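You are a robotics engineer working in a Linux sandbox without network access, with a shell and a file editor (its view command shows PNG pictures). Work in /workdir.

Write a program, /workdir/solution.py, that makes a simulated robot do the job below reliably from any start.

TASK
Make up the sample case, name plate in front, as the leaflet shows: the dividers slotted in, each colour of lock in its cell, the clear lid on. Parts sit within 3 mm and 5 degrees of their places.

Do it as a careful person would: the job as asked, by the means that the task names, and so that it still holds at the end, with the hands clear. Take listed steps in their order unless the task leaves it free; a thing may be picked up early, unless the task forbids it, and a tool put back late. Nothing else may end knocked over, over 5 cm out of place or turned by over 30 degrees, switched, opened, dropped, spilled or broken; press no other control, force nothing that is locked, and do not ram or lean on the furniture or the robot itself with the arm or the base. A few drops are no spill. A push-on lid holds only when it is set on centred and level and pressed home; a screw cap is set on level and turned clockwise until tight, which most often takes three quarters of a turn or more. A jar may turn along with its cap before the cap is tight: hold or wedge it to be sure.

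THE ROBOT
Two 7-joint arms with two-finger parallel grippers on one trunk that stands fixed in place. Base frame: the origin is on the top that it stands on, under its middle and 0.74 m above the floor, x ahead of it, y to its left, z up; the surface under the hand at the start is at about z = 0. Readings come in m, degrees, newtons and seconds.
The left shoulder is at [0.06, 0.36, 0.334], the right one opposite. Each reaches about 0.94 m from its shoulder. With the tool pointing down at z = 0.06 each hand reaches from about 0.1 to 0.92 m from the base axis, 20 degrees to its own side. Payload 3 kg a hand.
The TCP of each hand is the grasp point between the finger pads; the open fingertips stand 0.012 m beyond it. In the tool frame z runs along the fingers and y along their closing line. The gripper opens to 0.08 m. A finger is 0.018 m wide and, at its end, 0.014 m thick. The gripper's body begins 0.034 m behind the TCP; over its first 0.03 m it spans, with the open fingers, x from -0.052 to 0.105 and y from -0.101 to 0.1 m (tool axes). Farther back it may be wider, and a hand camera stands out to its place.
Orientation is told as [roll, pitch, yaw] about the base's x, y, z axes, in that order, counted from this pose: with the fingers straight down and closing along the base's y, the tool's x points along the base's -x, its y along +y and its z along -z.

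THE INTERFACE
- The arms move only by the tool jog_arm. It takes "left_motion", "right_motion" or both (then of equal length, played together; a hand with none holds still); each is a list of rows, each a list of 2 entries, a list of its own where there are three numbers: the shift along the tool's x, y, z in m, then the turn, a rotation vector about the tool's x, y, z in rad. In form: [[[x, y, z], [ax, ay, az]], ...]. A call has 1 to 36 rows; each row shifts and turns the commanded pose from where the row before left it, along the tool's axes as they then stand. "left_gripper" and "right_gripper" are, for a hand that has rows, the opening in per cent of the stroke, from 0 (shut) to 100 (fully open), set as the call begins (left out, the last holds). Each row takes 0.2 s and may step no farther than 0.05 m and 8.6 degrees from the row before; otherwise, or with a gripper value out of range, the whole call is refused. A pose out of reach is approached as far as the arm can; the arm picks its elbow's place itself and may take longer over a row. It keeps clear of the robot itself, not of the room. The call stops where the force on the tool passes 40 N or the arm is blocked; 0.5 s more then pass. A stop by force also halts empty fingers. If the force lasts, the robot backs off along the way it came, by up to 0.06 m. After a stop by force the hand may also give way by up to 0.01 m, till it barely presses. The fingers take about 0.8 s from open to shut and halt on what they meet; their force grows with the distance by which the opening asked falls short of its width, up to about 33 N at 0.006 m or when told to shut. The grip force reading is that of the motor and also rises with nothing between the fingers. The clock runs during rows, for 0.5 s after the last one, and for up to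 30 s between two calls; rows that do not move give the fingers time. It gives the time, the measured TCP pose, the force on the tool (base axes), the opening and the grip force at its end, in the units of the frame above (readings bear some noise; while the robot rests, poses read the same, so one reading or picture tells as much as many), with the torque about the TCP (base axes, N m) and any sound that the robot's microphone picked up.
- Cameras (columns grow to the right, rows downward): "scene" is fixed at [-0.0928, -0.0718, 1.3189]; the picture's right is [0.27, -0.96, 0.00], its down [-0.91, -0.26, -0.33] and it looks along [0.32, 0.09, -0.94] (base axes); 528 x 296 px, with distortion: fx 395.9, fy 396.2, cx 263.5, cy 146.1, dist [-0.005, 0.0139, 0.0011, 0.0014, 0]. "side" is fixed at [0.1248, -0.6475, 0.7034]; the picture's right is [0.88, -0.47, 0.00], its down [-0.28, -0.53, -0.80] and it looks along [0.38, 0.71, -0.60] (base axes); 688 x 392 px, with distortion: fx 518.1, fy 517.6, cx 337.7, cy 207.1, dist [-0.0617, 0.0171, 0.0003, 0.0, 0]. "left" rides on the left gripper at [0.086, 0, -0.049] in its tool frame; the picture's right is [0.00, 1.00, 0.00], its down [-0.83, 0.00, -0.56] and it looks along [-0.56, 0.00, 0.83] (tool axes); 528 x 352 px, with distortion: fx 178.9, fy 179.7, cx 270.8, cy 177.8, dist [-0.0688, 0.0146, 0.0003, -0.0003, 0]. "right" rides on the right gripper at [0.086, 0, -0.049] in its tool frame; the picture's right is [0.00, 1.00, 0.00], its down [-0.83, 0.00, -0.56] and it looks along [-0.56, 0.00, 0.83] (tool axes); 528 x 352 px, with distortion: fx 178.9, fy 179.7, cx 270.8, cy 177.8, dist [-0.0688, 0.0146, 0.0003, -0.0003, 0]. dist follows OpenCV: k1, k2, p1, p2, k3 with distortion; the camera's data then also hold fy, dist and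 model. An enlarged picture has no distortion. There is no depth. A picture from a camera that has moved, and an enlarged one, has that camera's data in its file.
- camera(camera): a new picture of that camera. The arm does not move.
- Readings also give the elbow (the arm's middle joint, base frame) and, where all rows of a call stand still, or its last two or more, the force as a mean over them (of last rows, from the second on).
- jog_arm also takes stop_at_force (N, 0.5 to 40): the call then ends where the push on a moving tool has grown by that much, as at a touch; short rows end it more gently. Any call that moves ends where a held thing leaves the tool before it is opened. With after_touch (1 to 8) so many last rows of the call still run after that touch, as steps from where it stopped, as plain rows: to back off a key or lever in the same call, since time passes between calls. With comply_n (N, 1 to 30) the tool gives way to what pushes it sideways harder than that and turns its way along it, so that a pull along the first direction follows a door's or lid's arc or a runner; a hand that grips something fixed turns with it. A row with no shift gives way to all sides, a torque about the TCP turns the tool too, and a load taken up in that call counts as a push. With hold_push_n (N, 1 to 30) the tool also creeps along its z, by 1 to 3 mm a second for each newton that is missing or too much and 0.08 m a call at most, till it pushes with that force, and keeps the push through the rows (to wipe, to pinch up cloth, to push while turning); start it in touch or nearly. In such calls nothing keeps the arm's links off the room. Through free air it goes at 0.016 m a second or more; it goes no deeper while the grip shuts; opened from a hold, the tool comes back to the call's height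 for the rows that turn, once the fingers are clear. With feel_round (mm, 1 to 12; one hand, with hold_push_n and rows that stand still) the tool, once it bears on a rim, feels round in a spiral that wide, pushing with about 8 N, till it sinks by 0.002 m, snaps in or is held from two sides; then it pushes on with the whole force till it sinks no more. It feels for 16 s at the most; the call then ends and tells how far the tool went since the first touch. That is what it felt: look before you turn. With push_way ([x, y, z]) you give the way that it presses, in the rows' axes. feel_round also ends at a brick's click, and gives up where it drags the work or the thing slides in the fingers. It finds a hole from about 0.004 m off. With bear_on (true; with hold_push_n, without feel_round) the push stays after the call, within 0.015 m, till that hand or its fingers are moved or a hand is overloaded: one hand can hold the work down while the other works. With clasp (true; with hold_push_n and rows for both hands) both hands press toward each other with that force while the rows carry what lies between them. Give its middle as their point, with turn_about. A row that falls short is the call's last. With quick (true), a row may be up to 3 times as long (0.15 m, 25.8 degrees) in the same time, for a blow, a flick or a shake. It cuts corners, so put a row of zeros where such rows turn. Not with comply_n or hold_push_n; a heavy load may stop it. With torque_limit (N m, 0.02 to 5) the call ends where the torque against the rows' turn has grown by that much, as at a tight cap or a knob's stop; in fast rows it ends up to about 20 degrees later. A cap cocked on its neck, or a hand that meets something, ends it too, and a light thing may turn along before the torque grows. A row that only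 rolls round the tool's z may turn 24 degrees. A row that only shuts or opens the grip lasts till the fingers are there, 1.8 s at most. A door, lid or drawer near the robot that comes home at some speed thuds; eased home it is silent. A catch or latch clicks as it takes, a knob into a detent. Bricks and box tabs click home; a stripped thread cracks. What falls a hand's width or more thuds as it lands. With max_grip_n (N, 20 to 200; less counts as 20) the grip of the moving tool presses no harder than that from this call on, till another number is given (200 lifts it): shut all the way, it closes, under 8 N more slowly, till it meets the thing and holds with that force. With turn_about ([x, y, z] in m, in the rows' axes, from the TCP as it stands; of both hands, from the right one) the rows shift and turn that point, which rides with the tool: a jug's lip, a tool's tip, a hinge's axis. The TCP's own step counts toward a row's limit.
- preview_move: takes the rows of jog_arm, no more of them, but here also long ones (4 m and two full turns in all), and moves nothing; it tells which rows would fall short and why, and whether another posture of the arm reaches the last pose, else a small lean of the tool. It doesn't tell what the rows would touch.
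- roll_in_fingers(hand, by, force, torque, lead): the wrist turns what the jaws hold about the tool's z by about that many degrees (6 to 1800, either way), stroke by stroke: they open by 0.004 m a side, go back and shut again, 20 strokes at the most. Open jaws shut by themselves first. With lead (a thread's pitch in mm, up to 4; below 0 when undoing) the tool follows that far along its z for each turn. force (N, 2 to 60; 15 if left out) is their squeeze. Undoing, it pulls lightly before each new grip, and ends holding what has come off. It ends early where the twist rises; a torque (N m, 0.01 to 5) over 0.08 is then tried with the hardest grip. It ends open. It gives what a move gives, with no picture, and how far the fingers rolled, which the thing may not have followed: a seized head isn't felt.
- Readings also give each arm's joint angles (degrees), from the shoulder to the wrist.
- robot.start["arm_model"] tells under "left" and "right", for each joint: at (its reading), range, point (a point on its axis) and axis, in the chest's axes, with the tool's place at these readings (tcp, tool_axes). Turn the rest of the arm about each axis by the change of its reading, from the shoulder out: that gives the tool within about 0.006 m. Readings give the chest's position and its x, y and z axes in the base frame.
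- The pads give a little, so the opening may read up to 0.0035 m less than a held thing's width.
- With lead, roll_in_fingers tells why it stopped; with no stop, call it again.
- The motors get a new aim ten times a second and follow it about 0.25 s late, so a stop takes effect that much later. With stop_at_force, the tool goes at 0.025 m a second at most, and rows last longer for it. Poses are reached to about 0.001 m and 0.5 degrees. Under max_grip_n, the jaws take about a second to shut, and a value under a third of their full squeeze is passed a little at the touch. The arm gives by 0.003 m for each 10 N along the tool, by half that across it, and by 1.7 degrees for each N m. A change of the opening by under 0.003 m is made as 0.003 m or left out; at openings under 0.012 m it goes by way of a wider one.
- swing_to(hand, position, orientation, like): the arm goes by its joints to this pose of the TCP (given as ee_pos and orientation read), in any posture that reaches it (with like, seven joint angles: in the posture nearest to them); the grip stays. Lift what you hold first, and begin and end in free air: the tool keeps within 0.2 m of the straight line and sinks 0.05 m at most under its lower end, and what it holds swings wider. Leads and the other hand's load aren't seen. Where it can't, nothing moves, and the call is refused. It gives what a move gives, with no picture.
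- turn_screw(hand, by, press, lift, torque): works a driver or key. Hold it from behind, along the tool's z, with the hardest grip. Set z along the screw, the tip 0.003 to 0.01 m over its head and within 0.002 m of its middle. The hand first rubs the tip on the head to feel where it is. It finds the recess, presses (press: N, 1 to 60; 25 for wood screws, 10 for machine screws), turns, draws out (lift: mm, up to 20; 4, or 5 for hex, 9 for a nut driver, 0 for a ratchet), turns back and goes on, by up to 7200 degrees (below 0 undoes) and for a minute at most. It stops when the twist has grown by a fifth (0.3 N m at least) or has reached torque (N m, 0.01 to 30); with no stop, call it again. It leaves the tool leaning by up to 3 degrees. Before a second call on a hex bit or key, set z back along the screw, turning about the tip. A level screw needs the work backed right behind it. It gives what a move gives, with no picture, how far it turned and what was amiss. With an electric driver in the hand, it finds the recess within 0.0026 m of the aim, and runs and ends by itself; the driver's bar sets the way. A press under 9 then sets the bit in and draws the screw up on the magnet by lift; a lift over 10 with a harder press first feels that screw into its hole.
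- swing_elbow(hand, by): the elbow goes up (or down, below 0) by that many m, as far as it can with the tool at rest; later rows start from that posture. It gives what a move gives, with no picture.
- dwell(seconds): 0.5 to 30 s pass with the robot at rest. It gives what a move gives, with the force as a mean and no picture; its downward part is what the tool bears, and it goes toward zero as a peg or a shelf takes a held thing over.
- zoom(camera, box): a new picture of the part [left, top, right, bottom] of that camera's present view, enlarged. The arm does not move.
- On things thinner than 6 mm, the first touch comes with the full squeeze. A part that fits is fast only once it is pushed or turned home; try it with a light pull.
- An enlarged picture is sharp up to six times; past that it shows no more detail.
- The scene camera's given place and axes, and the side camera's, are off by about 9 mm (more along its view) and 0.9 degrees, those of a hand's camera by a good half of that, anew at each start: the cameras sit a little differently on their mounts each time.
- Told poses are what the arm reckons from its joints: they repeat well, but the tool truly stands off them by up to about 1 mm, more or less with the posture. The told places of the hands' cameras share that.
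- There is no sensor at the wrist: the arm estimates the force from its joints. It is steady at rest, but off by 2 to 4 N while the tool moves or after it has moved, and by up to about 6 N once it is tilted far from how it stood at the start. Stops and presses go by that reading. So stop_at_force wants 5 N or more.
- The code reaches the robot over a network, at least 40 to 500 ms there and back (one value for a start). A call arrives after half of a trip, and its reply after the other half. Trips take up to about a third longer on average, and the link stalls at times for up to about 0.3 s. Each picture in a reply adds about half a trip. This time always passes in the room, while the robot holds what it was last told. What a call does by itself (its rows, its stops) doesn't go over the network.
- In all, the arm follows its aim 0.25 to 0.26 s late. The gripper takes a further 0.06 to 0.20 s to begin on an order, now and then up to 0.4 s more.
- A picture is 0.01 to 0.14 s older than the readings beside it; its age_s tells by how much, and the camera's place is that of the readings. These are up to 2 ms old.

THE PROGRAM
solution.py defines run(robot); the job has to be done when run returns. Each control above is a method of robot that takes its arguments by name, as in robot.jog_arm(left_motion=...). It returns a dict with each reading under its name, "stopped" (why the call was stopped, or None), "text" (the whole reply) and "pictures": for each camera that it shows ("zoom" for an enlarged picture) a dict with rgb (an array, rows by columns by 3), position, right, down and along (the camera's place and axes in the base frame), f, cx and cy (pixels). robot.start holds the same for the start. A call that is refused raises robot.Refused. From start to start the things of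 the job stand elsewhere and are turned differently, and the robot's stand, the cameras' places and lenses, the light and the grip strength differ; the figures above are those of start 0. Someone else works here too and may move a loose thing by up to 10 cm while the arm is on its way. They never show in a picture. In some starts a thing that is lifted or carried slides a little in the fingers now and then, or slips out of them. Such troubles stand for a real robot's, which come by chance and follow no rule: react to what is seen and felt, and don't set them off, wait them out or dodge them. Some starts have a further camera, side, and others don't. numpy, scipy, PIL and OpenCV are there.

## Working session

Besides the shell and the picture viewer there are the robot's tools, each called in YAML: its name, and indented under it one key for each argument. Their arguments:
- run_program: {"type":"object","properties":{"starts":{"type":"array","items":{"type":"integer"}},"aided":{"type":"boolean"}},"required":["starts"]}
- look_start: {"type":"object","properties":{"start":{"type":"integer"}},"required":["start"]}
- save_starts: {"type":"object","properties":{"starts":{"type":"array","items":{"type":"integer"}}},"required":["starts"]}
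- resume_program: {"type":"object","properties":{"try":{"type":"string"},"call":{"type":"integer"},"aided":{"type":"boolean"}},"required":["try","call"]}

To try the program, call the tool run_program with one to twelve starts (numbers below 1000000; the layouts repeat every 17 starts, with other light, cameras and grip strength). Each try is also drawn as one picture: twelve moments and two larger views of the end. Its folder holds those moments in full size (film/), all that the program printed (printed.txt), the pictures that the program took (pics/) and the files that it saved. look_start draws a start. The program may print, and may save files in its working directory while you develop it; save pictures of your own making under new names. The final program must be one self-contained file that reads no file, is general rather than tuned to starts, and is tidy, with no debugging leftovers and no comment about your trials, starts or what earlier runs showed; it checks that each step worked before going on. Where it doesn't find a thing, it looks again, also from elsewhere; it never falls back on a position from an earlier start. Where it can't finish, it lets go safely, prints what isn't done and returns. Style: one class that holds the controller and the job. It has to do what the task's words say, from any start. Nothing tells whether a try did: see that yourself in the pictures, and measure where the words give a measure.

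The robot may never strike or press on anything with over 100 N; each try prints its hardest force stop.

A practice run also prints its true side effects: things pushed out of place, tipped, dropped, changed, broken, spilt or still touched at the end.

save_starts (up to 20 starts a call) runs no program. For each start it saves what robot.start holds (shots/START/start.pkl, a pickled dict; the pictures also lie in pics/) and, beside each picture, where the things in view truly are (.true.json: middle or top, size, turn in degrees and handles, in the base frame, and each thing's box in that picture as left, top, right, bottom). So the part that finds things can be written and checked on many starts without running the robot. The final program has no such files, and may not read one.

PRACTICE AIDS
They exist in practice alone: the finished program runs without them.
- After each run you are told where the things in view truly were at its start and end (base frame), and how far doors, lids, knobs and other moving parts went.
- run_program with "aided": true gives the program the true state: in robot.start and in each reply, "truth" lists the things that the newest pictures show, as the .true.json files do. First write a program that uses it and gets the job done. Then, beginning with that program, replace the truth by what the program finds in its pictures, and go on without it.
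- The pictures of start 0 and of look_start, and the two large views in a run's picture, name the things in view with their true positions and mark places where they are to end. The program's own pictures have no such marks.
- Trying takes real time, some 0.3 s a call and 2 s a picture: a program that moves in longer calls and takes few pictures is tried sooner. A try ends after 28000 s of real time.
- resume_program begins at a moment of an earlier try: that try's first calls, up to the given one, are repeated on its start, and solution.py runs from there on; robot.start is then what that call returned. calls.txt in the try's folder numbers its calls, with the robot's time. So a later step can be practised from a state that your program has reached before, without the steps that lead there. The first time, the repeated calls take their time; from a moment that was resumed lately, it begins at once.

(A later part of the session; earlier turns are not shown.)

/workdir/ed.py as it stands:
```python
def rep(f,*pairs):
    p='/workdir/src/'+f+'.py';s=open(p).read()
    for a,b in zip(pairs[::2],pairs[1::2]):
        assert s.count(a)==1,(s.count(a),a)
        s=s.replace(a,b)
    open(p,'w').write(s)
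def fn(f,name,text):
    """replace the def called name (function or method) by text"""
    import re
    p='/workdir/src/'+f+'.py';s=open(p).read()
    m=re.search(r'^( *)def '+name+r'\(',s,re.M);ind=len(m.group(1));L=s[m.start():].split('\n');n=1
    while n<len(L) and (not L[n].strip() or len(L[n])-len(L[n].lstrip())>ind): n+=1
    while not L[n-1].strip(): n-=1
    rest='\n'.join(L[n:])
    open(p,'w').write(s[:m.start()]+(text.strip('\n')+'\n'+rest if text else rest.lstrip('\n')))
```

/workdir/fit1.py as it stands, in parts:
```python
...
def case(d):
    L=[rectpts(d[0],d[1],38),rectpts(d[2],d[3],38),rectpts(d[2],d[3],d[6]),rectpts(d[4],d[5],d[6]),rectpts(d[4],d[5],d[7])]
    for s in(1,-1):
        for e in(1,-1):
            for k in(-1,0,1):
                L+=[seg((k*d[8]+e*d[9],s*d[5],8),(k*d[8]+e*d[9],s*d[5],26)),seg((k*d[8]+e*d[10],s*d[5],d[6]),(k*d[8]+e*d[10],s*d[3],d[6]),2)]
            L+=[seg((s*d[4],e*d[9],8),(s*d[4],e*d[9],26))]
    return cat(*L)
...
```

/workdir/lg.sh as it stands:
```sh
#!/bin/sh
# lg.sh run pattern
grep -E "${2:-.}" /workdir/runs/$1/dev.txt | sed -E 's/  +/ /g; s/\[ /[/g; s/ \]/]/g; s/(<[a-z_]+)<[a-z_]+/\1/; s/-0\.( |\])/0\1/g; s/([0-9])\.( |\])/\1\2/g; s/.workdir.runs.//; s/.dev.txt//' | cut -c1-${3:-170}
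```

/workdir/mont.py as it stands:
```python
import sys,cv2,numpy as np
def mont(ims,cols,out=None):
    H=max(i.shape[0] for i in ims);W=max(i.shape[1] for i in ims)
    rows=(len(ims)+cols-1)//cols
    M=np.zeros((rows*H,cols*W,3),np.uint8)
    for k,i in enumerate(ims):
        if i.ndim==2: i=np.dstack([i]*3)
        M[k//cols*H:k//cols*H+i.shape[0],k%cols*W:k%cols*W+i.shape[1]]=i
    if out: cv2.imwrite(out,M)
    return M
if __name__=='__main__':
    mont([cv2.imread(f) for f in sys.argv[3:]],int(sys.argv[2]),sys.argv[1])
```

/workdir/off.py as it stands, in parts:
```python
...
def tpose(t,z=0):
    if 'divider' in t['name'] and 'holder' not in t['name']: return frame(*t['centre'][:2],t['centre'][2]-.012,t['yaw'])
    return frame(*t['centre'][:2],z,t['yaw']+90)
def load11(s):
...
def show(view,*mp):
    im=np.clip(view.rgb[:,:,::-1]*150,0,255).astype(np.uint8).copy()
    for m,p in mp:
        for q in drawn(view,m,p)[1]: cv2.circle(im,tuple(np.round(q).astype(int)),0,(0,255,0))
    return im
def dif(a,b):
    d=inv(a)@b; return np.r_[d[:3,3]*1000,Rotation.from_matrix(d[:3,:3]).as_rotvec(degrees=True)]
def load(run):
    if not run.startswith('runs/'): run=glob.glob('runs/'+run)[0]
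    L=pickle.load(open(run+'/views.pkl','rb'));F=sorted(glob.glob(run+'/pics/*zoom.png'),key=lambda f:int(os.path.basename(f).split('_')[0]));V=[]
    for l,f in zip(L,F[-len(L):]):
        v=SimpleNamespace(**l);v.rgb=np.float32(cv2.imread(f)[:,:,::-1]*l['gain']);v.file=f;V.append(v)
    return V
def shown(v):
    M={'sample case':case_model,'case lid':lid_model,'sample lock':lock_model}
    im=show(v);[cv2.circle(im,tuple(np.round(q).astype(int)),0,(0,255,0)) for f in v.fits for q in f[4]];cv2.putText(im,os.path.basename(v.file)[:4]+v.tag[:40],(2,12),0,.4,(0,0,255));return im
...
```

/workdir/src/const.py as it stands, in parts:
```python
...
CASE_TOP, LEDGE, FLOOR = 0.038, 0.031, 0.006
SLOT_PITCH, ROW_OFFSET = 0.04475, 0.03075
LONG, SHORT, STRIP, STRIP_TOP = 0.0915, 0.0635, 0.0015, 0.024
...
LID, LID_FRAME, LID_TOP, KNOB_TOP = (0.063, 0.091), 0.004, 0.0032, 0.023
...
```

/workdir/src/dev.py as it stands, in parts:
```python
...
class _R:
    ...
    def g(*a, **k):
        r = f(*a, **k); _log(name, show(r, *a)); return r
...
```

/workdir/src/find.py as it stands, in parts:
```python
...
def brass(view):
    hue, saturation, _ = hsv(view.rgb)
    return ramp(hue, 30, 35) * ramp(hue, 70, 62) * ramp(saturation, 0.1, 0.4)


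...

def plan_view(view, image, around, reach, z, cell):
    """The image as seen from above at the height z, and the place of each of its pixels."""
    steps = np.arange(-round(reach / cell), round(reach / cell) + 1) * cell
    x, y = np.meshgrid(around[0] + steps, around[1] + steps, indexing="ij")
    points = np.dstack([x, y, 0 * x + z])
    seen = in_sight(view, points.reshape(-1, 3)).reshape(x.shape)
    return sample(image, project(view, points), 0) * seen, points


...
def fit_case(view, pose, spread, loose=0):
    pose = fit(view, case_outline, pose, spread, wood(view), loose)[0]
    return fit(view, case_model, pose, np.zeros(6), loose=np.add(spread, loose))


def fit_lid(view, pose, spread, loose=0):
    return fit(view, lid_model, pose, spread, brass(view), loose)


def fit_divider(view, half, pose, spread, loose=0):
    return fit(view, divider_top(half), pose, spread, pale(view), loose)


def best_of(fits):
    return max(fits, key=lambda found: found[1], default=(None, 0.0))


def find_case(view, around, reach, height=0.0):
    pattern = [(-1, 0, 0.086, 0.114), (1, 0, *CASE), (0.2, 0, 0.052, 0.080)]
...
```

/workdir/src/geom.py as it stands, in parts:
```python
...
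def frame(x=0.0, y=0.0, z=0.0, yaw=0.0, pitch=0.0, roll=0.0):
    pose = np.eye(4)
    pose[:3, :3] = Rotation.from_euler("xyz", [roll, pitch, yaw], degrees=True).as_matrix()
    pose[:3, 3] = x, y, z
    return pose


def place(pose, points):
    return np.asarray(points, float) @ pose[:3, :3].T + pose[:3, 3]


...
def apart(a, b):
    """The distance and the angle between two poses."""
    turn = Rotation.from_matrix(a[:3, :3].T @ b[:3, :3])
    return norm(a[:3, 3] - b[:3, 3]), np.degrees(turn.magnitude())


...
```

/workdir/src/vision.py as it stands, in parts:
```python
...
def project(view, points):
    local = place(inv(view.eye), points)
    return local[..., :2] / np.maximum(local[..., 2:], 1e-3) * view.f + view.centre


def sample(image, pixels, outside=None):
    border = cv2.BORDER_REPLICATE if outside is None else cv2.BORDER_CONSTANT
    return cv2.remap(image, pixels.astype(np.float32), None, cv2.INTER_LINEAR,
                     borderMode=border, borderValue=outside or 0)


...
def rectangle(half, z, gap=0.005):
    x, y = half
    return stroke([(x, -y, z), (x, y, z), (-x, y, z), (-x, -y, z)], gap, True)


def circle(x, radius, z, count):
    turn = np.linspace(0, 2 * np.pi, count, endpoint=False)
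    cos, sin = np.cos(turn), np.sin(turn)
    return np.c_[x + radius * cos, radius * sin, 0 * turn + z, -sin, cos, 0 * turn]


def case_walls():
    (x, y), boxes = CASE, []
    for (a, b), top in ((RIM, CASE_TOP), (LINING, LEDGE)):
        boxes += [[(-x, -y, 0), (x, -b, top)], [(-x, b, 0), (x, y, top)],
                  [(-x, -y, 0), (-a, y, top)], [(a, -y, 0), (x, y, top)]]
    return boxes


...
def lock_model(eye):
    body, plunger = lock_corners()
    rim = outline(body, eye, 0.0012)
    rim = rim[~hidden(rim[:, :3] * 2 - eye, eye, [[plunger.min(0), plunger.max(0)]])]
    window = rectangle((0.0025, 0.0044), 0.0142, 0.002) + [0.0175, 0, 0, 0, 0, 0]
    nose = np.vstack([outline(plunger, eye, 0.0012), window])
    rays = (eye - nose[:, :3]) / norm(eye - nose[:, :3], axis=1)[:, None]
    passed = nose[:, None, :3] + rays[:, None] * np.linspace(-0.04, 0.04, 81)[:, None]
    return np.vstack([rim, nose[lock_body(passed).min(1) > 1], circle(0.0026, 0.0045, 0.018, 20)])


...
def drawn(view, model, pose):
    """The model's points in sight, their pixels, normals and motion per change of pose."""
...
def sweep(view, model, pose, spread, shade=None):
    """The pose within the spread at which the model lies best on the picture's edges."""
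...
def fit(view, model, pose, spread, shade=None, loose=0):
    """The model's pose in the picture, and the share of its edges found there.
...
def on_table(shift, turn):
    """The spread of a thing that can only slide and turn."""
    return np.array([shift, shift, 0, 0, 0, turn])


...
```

```bash
cd /workdir; ./lg.sh 013_start0 'fit (insert|check|lay|fetch|put|lid)|feel (insert|put|check)|slide \[|TROUB|END|STOP|SOUND' 150 | head -80
```

```text
[15 t144] fit insert_divider<slot_divider divider [0 0.4 1.5 0.1 0.1 -0.6] 0.99 err [-0.1 0.3 0.9] -0.3 tilt 0
[15 t151] STOP follow<move stopped in row 13 (right hand): the force on the tool changed by as much as was asked; the commanded pose now [0.288, -0.09
[15 t156] feel insert_divider<slot_divider 2.0 [0.4 -0.1 2 0 -0.1 0.1] [-2.2, -0.7, -0.3]
[16 t164] fit check_divider<slot_divider divider [0.7 0 1.5 0 0 0] 0.98 err [-0.1 0.3 1.5] -0.5 tilt 0
[20 t192] fit insert_divider<slot_divider divider [-0.3 0.7 1.6 0.1 0 -0.6] 1.00 err [0.3 1.2 1.4] -0.3 tilt 0
[20 t203] feel insert_divider<slot_divider 1.8 [-0.1 0.6 1.8 -0.2 0.1 0] [1.0, -0.8, 3.8]
[21 t211] fit check_divider<slot_divider divider [-0.2 0 1.3 0 -0.1 0] 0.82 err [-0.1 0.1 1.3] -0.5 tilt 0
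[25 t240] fit insert_divider<slot_divider divider [-0.2 0.7 1.6 0.1 0 -0.6] 1.00 err [0.1 0.8 1.9] -0.1 tilt 0
[25 t250] feel insert_divider<slot_divider 2.0 [-0.3 0.3 2 0.1 -0.1 0.2] [-1.2, -2.0, 3.3]
[26 t258] fit check_divider<slot_divider divider [-0.9 0 1.1 0 -0.6 0] 0.98 err [-1.3 -0.1 1.1] -0.5 tilt 0
[30 t287] fit insert_divider<slot_divider divider [-0.4 0.7 1.7 0.1 0 -0.6] 1.00 err [-0.2 1.3 1.4] -0.9 tilt 0
[30 t291] STOP follow<move stopped in row 13 (right hand): the force on the tool changed by as much as was asked; the commanded pose now [0.2941, -0.1
[30 t296] feel insert_divider<slot_divider 1.9 [-0.1 -0.1 1.9 0.1 -0.1 0] [-1.2, 0.1, -0.6]
[31 t304] fit check_divider<slot_divider divider [0 0 0.7 0 -0.1 0] 1.00 err [-0.4 0.5 0.7] -0.5 tilt 0
[33 t321] fit fetch_lock<lay_lock le lock [0.7 0.4 0 0 0 0] 0.81 err [0.9 0.3 0] -0.1 tilt 0
[35 t335] fit lay_lock<attempt le lock [-2.2 0.7 1.4 0 2.6 0] 0.95 err [-1.4 0.7 1.4] -0.5 tilt 1
[38 t359] fit fetch_lock<lay_lock le lock [-0.1 0.1 0 0 0 0.4] 0.75 err [0.4 0.4 0] 0.3 tilt 0
[40 t372] fit lay_lock<attempt le lock [-2 0.8 1.5 0 2.2 0] 0.92 err [-0.9 0.8 1.9] -0.4 tilt 1
[41 t403] slide [-1 -2.4 0 0 0 1.6]
[43 t441] slide [25.8 -3.4 0 0 0 45]
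[44 t468] slide [-8 0 0 0 0 0]
[46 t486] fit fetch_lock<lay_lock le lock [-0.5 -1.2 0 0 0 0.2] 0.82 err [0.6 0.9 0] -0.8 tilt 0
[48 t507] fit lay_lock<attempt le lock [0.8 -0.5 0.9 0 2.5 0] 0.84 err [1.1 -0.5 1.2] -0.4 tilt 1
[49 t539] slide [-1.1 0.7 0 0 0 -0.2]
[52 t554] fit fetch_lock<lay_lock le lock [-1.9 0.8 0 0 0 -1.3] 0.02 err [53.1 -19.1 0] 3.6 tilt 0
[52 t556] TROUBLE RuntimeError('the lock is not where it was')
[55 t573] fit fetch_lock<lay_lock le lock [0.4 1.1 0 0 0 0] 0.84 err [-1.2 0 0] 0.1 tilt 0
[57 t592] fit lay_lock<attempt le lock [-2.1 0.7 1.6 0 2.2 0] 0.93 err [-1.6 1.2 1.5] 0.2 tilt 0
[60 t616] fit fetch_lock<lay_lock le lock [-0.1 -0.1 0 0 0 0.1] 0.84 err [0.5 0.2 0] 0.1 tilt 0
[62 t633] fit lay_lock<attempt le lock [-2.2 0.7 1.5 0 2.5 0] 0.93 err [-1.6 0.6 1.2] -0.2 tilt 0
[63 t663] slide [0.7 -1.4 0 0 0 1]
[66 t685] fit fetch_lock<lay_lock le lock [0.4 0.3 0 0 0 0] 0.84 err [0 0.2 0] -0.6 tilt 0
[68 t699] fit lay_lock<attempt le lock [-2.2 0.7 1.4 0 2.2 0] 0.91 err [-1.6 1.1 2] -0.4 tilt 0
[69 t731] slide [1.4 -0.7 0 0 0 1.1]
[72 t743] fit fetch_lock<lay_lock le lock [0.1 0.2 0 0 0 0.5] 0.66 err [0.2 0.7 0] -0.1 tilt 0
[74 t758] fit lay_lock<attempt le lock [-2 0.8 1.4 0 1.8 0] 0.85 err [-1.3 1.2 1.5] 0.6 tilt 0
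[77 t795] fit fetch_lock<lay_lock le lock [0.8 -0.4 0 0 0 0.4] 0.84 err [0.6 -0.5 0] -0.6 tilt 0
[79 t813] fit lay_lock<attempt le lock [-2.4 0 1.6 0 1.9 0] 0.90 err [-2 0.5 1.4] -0.6 tilt 0
[80 t843] slide [-4.2 -1.2 0 0 0 -18]
[81 t860] slide [-2.8 -2.4 0 0 0 10.4]
[82 t880] slide [-0.5 1.8 0 0 0 -10.5]
[84 t904] slide [0 1.4 0 0 0 -12.4]
[85 t923] slide [0.2 -1.2 0 0 0 5]
[86 t942] slide [0.9 -1.8 0 0 0 10]
[87 t960] slide [1.1 1.5 0 0 0 -10.4]
[88 t978] slide [0.6 0.3 0 0 0 -4.9]
[89 t994] slide [1 -2.2 0 0 0 1.6]
[90 t1014] slide [0.9 2 0 0 0 -7.1]
[90 t1014] TROUBLE RuntimeError('the lock does not stay in the middle of its cell')
[91 t1034] slide [0.7 0.6 0 0 0 -2.6]
[92 t1038] TROUBLE RuntimeError('the lock does not lie in its cell')
[93 t1058] slide [-0.1 1.5 0 0 0 -10.2]
[94 t1077] slide [0 -0.8 0 0 0 5.3]
[97 t1099] fit put_lid<close_lid ase lid [-0.6 1.7 0 0 0 0] 0.50 err [-1.3 0.9 -0.5] -0.1 tilt 0
[99 t1116] fit put_lid<close_lid ase lid [0 -1.2 0.7 0.3 -0.4 0.2] 0.64 err [-0.5 -0.8 0.3] -0.7 tilt 0
[99 t1123] STOP follow<move stopped in row 7 (right hand): the force on the tool changed by as much as was asked; the commanded pose now l [0.2916, -0
[99 t1127] feel put_lid<close_lid 3.4 [-0.2 -0.8 3.4 0 0.2 0] [0.6, 1.1, -0.7]
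[100 t1135] fit lid_on_case<close_lid ase lid [-0.7 1.9 0 0 0 0] 0.50 err [-0.3 1 0.5] -0.2 tilt 0
[101 t1139] fit put_lid<close_lid ase lid [0.3 -0.9 0 0 0 -0.2] 0.57 err [-0.2 0.1 0.5] -0.4 tilt 0
[103 t1149] fit put_lid<close_lid ase lid [-0.3 -0.9 0 0.6 -0.3 0.4] 0.64 err [-1 -1.3 1.3] 0.0 tilt 0
[103 t1157] STOP follow<move stopped in row 7 (right hand): the force on the tool changed by as much as was asked; the commanded pose now l [0.2924, -
[103 t1161] feel put_lid<close_lid 5.3 [0.4 -0.6 5.3 0.2 0.2 -0.1] [-0.9, -2.8, 0.1]
[104 t1168] fit lid_on_case<close_lid ase lid [-0.4 1.9 0 0 0 -0.1] 0.52 err [0.2 1.1 0.5] -0.3 tilt 0
[105 t1172] fit put_lid<close_lid ase lid [0.1 -0.7 0 0 0 -0.1] 0.61 err [0.1 0.3 0.5] -0.4 tilt 0
[107 t1182] fit put_lid<close_lid ase lid [-0.1 -1.2 0 0.4 -0.3 0.2] 0.58 err [-0.8 -1.2 0.5] -0.1 tilt 0
[107 t1190] STOP follow<move stopped in row 8 (right hand): the force on the tool changed by as much as was asked; the commanded pose now l [0.2909, -
[107 t1194] feel put_lid<close_lid 3.4 [-0.2 -1 3.4 0 -0.2 0] [-1.1, -2.7, -1.5]
[108 t1202] fit lid_on_case<close_lid ase lid [-0.9 1.9 0 0 0 -0.1] 0.52 err [-0.1 1.6 0.5] -0.4 tilt 0
[108 t1202] TROUBLE RuntimeError('the lid does not sit in the middle')
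[109 t1204] fit lid_on_case<close_lid ase lid [0.8 2 0 0 0 -0.1] 0.46 err [1.6 1.2 0.5] -0.3 tilt 0
[110 t1208] fit put_lid<close_lid ase lid [-1.9 -0.7 0 0 0 -0.2] 0.61 err [-0.4 1 0.5] -0.6 tilt 0
[112 t1220] fit put_lid<close_lid ase lid [0.1 -0.5 -0.1 0.4 -0.4 0.4] 0.62 err [-0.4 -1.2 0.7] -0.1 tilt 0
[112 t1228] STOP follow<move stopped in row 7 (right hand): the force on the tool changed by as much as was asked; the commanded pose now l [0.2918, -
[112 t1232] feel put_lid<close_lid 3.2 [-0.3 -0.4 3.2 0.1 -0.1 -0.3] [0.1, -3.0, 1.0]
[113 t1239] fit lid_on_case<close_lid ase lid [-0.8 -0.5 0 0 0 -0.1] 0.52 err [-0.9 -1.6 0.5] -0.4 tilt 0
[113 t1246] END [('lon', '0.5', '0', '0'), ('sho', '0.8', '0', '0'), ('sho', '0.5', '0', '0'), ('sho', '0.6', '0', '0'), ('red', '0.8', '0', '0'), ('o
```

```bash
cd /workdir && ./lg.sh 013_start0 '^\[(80|81|82|83|84) .*(lock_in_cell|slide \[)' 150 | head -9; cat > t2.py <<'E'
from off import *
V=load('013_start0');ims=[]
for i in (80,81,83):
    v=V[i];c=project(v,place(v.case,[-.03,-.05,.02])).astype(int);im=show(v)
    ims.append(cv2.resize(im[c[1]-59:c[1]+59,c[0]-88:c[0]+88],None,fx=3,fy=3,interpolation=cv2.INTER_CUBIC))
for i in (97,99,100): ims.append(shown(V[i]))
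for i in (97,99,100): ims.append(np.uint8(brass(V[i])*255))
mont(ims,3,'v/a.png')
E
python3 t2.py
```

```text
[80 t829] fit lock_in_cell<centre_lock le lock [2.9 4.1 0 0 0 8.5] 0.53 err [0 -0.3 0] -8.5 tilt 0
[80 t829] fit lock_in_cell<centre_lock le lock [1.5 5.8 0 0 0 8.5] 0.35 err [0.6 0.5 0] -26.5 tilt 0
[80 t829] fit lock_in_cell<centre_lock le lock [4.1 2.7 0 0 0 0] 0.72 err [0.1 -0.6 0] 1.0 tilt 0
[80 t843] slide [-4.2 -1.2 0 0 0 -18]
[81 t847] fit lock_in_cell<centre_lock le lock [3.2 2 0 0 0 -4.3] 0.46 err [0.9 0.7 0] -4.3 tilt 0
[81 t847] fit lock_in_cell<centre_lock le lock [2.8 2 0 0 0 7.6] 0.53 err [0.7 -0.3 0] -10.4 tilt 0
[81 t847] fit lock_in_cell<centre_lock le lock [5.9 1.6 0 0 0 -10.8] 0.39 err [3.1 1.4 0] 7.2 tilt 0
[81 t860] slide [-2.8 -2.4 0 0 0 10.4]
[82 t863] fit lock_in_cell<centre_lock le lock [0.9 -0.9 0 0 0 10.5] 0.68 err [0.1 -0.7 0] 1.5 tilt 0
```

View /workdir/v/a.png

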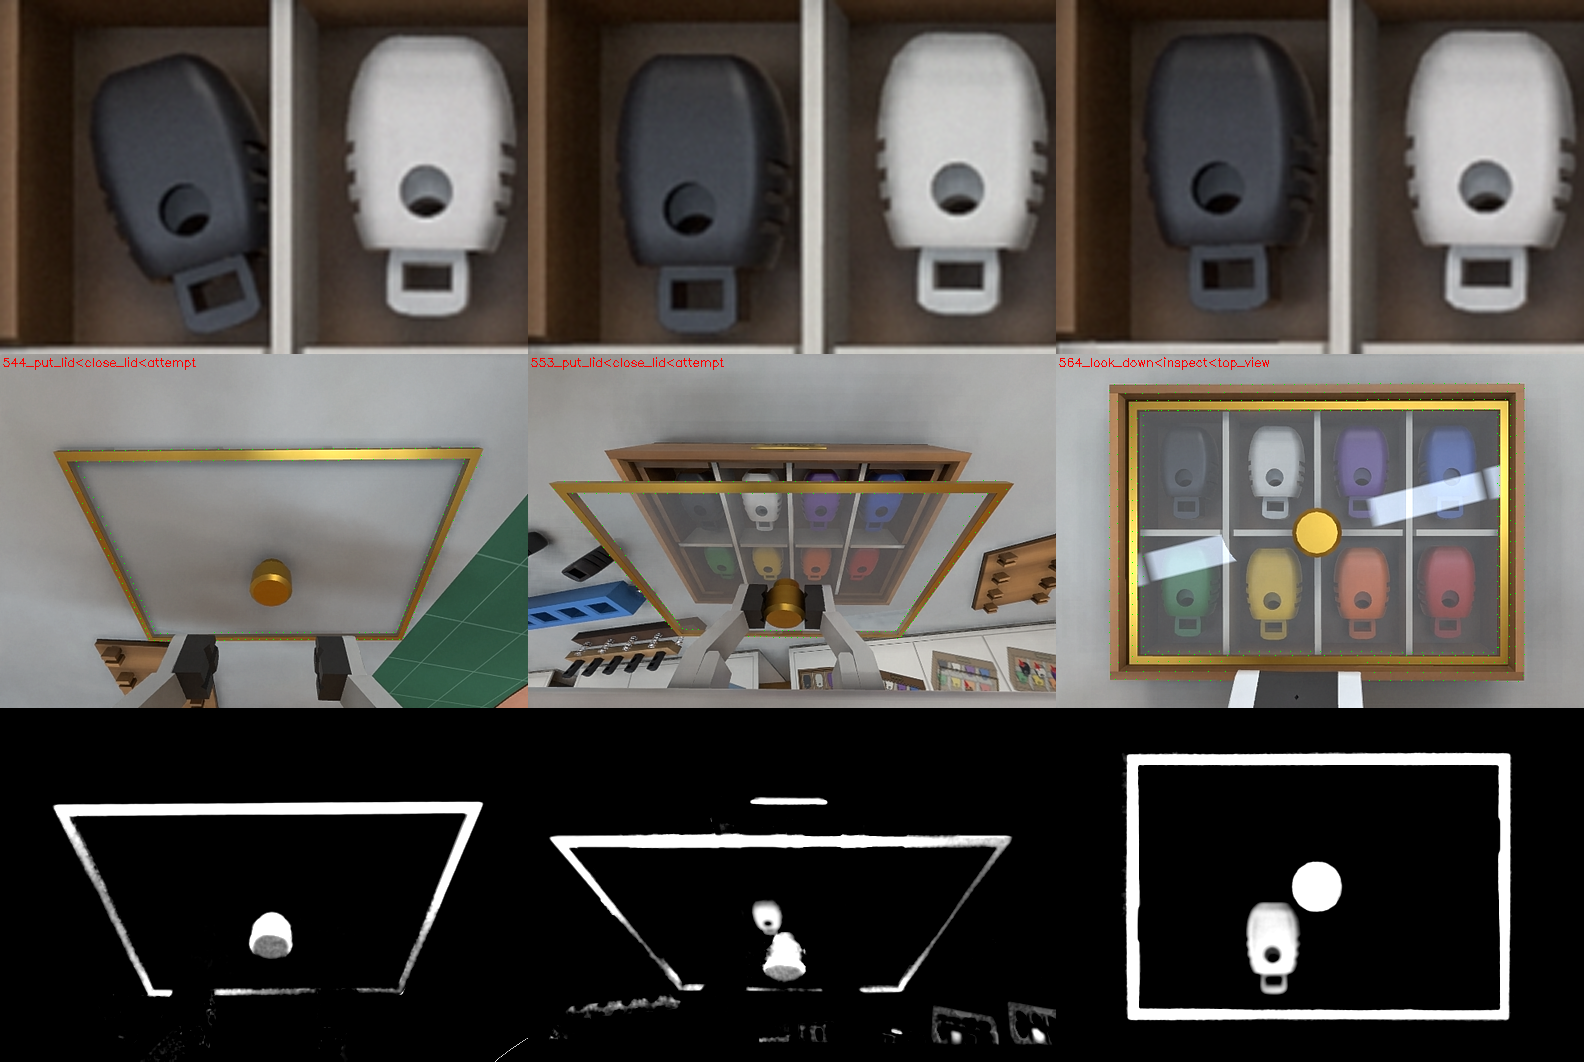

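```bash
cd /workdir && cat > t2.py <<'E'
from off import *
V=load('013_start0')
def meas(v,p,z):
    out=[]
    for ax in (0,1):
        r=[]
        for s in (1,-1):
            t=np.linspace(-.8,.8,60)*LID[1-ax];u=LID[ax]+np.arange(-.008,.003,.0001)
            P=np.zeros((60,len(u),3));P[...,ax]=s*u;P[...,1-ax]=t[:,None];P[...,2]=z
            pr=np.median(sample(v.rgb,project(v,place(p,P))),0);g=gaussian_filter1d(pr[:,1]-pr[:,2],2,order=1);r.append([u[g.argmax()],u[g.argmin()]])
        out.append(np.mean(r,0)*1000)
    return np.array(out).ravel()
for i in (95,96,100,104,113):
    v=V[i];t=[t for t in v.truth if 'lid' in t['name']]
    if t and 'look_down' in v.tag:
        p=tpose(t[0],0 if t[0]['centre'][2]<.02 else LEDGE);print(i,v.tag,meas(v,p,.0032))
for s in (17,19,33):
    V,T=load11(s);print(meas(V[0],tpose(T['clear case lid']),.0032),meas(V[-1],tpose(T['clear case lid']),.0032))
E
python3 t2.py
```

```text
95 look_down<inspect<top_view [58.6  58.85 86.25 83.6 ]
96 look_down<search<close_lid [59.4  63.1  87.1  91.25]
100 look_down<inspect<top_view [59.4  63.25 87.2  91.3 ]
104 look_down<inspect<top_view [59.5  63.4  87.4  91.35]
113 look_down<inspect<top_view [59.45 63.3  87.3  91.3 ]
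[58.7  63.65 86.9  91.85] [59.5 63.6 86.8 91.3]
[59.25 63.05 86.85 91.55] [59.35 63.25 87.2  91.8 ]
[58.85 63.8  86.9  91.55] [59.2  63.3  86.4  91.85]
```

```bash
cd /workdir && python3 - <<'E'
from ed import *
fn('find','fit_lid','''
def fit_lid(view, pose, spread, loose=0):
    pose = sweep(view, lid_model, pose, spread, brass(view))
    yellowness = view.rgb[..., 1] - view.rgb[..., 2]
    return fit(view, lid_model, pose, np.zeros(6), yellowness, np.add(spread, loose))


def fit_lock_on_wood(view, colour, pose):
    shade = against_wood(view, colour)
    guesses = [sweep(view, lock_model, pose @ frame(yaw=yaw), on_table(0.008, 10), shade)
               for yaw in (0, -18, 18)]
    return best_of(fit(view, lock_model, guess, on_table(0.001, 4), shade) for guess in guesses)
''')
rep('find','''def plan_view(''','''def against_wood(view, colour):
    """A shade that rises from the case's floor to the lock of that colour."""
    red, green, blue = cv2.split(view.rgb)
    if colour in ("orange", "yellow"):
        return np.log(np.maximum(red - blue, 0) + 0.3)
    lead = {"red": red - 2 * green + blue, "green": green - red}.get(colour, blue - red)
    return 3 * lead / (red + green + blue + 0.2)


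def plan_view(''')
rep('vision','circle(0.0026','circle(0.003')
E
cat > t2.py <<'E'
from off import *
import sys
from collections import defaultdict
PLAN='red orange yellow green blue purple white black'.split()
cell=lambda i:frame(ROW_OFFSET*(1 if i<4 else -1),SLOT_PITCH*(1.5-i%4),FLOOR)
D=defaultdict(list)
for run in sys.argv[1:]:
  V=load(run)
  for n,v in enumerate(V):
    if 'top_view' not in v.tag: continue
    if any('lid' in f[0] for f in v.fits):
        p,q=fit_lid(v,v.case@frame(z=LEDGE),on_table(.01,4));print(dif(v.case,p),q);continue
    C=fit_case(v,v.case,on_table(.008,3))[0];T={t['name']:t for t in v.truth};Ct=tpose(T['sample case'])@frame(.0005)
    v.screens[1:]=[(C,case_walls()),(C,[[(-STRIP,-LONG,0),(STRIP,LONG,.03)]]+[[(-SHORT,k*SLOT_PITCH-STRIP,0),(SHORT,k*SLOT_PITCH+STRIP,.03)] for k in(-1,0,1)])]
    for i,c in enumerate(PLAN):
        t=T.get(c+' sample lock')
        if not t or apart(tpose(t),C@cell(i))[0]>.015 or (c!='black' and n>81): continue
        p,q=fit_lock_on_wood(v,c,C@cell(i));p2,q2=fit(v,lock_model,p,np.zeros(6),loose=on_table(.002,4))
        ref=frame(*(C-Ct)[:2,3])@tpose(t,FLOOR)
        D[c].append(np.r_[dif(ref,p)[[0,1,5]],q,dif(ref,p2)[[0,1,5]],q2])
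for c,d in D.items(): d=np.array(d);print(c,len(d),d.mean(0),d.std(0),d.min(0)[[3,7]])
E
python3 t2.py 013_start0
```

```text
[ 0.27  0.3  31.   -0.    0.   -0.02] 0.43859649122807015
[ 0.62  2.53 31.    0.   -0.   -0.08] 0.3039647577092511
[ 0.32  0.33 31.    0.    0.   -0.07] 0.43859649122807015
[-0.47  0.72 31.   -0.    0.   -0.12] 0.41228070175438597
[ 0.03  0.44 31.   -0.    0.   -0.07] 0.4298245614035088
red 13 [ 0.59  0.86 -3.02  0.77  0.45  0.54 -1.35  0.69] [0.07 0.05 0.22 0.05 0.1  0.13 0.11 0.03] [0.65 0.65]
orange 12 [ 0.31  0.55 -0.79  0.74  0.27  0.67 -1.48  0.71] [0.06 0.08 0.24 0.01 0.05 0.08 0.18 0.07] [0.73 0.58]
yellow 10 [ 0.51 -0.07 -0.09  0.75  0.44  0.04  0.06  0.73] [0.12 0.25 0.17 0.01 0.09 0.24 0.25 0.06] [0.73 0.57]
green 8 [ 0.09  0.23  0.53  0.77 -0.14  0.46  0.56  0.71] [0.23 0.11 0.22 0.06 0.18 0.2  0.37 0.02] [0.64 0.68]
blue 7 [ 0.6   0.89 -1.25  0.78  0.77  0.53 -1.05  0.73] [0.19 0.27 0.34 0.02 0.24 0.29 0.31 0.01] [0.75 0.7 ]
purple 5 [ 0.18  0.73 -0.03  0.73  0.24  0.85 -1.11  0.82] [0.22 0.14 0.37 0.03 0.25 0.2  0.25 0.06] [0.69 0.72]
white 3 [-0.36  0.4  -0.83  0.62 -0.08  0.45 -0.28  0.77] [0.19 0.08 0.16 0.03 0.1  0.13 0.04 0.01] [0.57 0.75]
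black 16 [ -0.28  -2.72 -10.26   0.48  -0.46  -2.62 -10.21   0.39] [0.79 0.86 6.66 0.04 0.65 0.96 5.78 0.07] [0.38 0.26]
```

```bash
cd /workdir && cat > t3.py <<'E'
from off import *
cell=lambda i:frame(ROW_OFFSET*(1 if i<4 else -1),SLOT_PITCH*(1.5-i%4),FLOOR)
V=load('013_start0');v=V[83];C=fit_case(v,v.case,on_table(.008,3))[0];ims=[];sh=[]
for i,c in ((0,'red'),(6,'white'),(7,'black')):
    p,q=fit_lock_on_wood(v,c,C@cell(i));o=project(v,place(C@cell(i),[0,0,.01])).astype(int)-[66,52]
    for L,im in ((ims,show(v)),(sh,np.dstack([np.uint8(np.clip(against_wood(v,c)*150+128,0,255))]*3))):
        im=cv2.resize(im[o[1]:o[1]+104,o[0]:o[0]+132],None,fx=4,fy=4,interpolation=cv2.INTER_CUBIC)
        for q in drawn(v,lock_model,p)[1]: cv2.circle(im,tuple(np.round((q-o+.5)*4-.5).astype(int)),1,(0,255,0))
        L.append(im)
mont(ims+sh,3,'v/a.png')
W=[(V[97],V[97].fits[0][2]),(V[101],V[101].fits[0][2])]
for s in (17,19,24,30):
    X,T=load11(s);W.append((X[-1],tpose(T['clear case lid'])))
for zo,zi in ((0,.0032),(.0016,.0032),(.0032,.0032),(0,.0022),(.001,.001)):
    def m(eye):
        a=rectangle(LID,LID_TOP);b=rectangle(np.subtract(LID,LID_FRAME),LID_TOP)*[1,1,1,-1,-1,-1]
        for r,z in((a,zo),(b,zi)): r[np.cross(eye-r[:,:3],r[:,3:])[:,2]>0,2]=z
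        return np.vstack([a,b])
    print(zo,zi,[np.array([q,dif(p,P)[2]]) for v,p in W for P,q in [fit(v,m,p,[.002,.002,.002,0,0,1],v.rgb[...,1]-v.rgb[...,2])]])
E
python3 t3.py | sed 's/array//g'
```

```text
0 0.0032 [([1.  , 0.79]), ([0.95, 0.32]), ([1.  , 1.11]), ([1.  , 1.17]), ([1.  , 1.34]), ([1.  , 1.68])]
0.0016 0.0032 [([1.  , 0.82]), ([1.  , 0.36]), ([1.  , 1.11]), ([1.  , 1.17]), ([1.  , 1.34]), ([1.  , 1.68])]
0.0032 0.0032 [([1.  , 0.85]), ([1.  , 0.39]), ([1.  , 1.11]), ([1.  , 1.17]), ([1.  , 1.34]), ([1.  , 1.68])]
0 0.0022 [([0.79, 1.03]), ([0.76, 0.64]), ([1.  , 1.51]), ([1.  , 1.54]), ([1.  , 1.68]), ([1.  , 2.13])]
0.001 0.001 [([0.71, 0.67]), ([0.71, 0.26]), ([1.  , 1.99]), ([1., 2.]), ([1.  , 2.12]), ([1.  , 2.68])]
```

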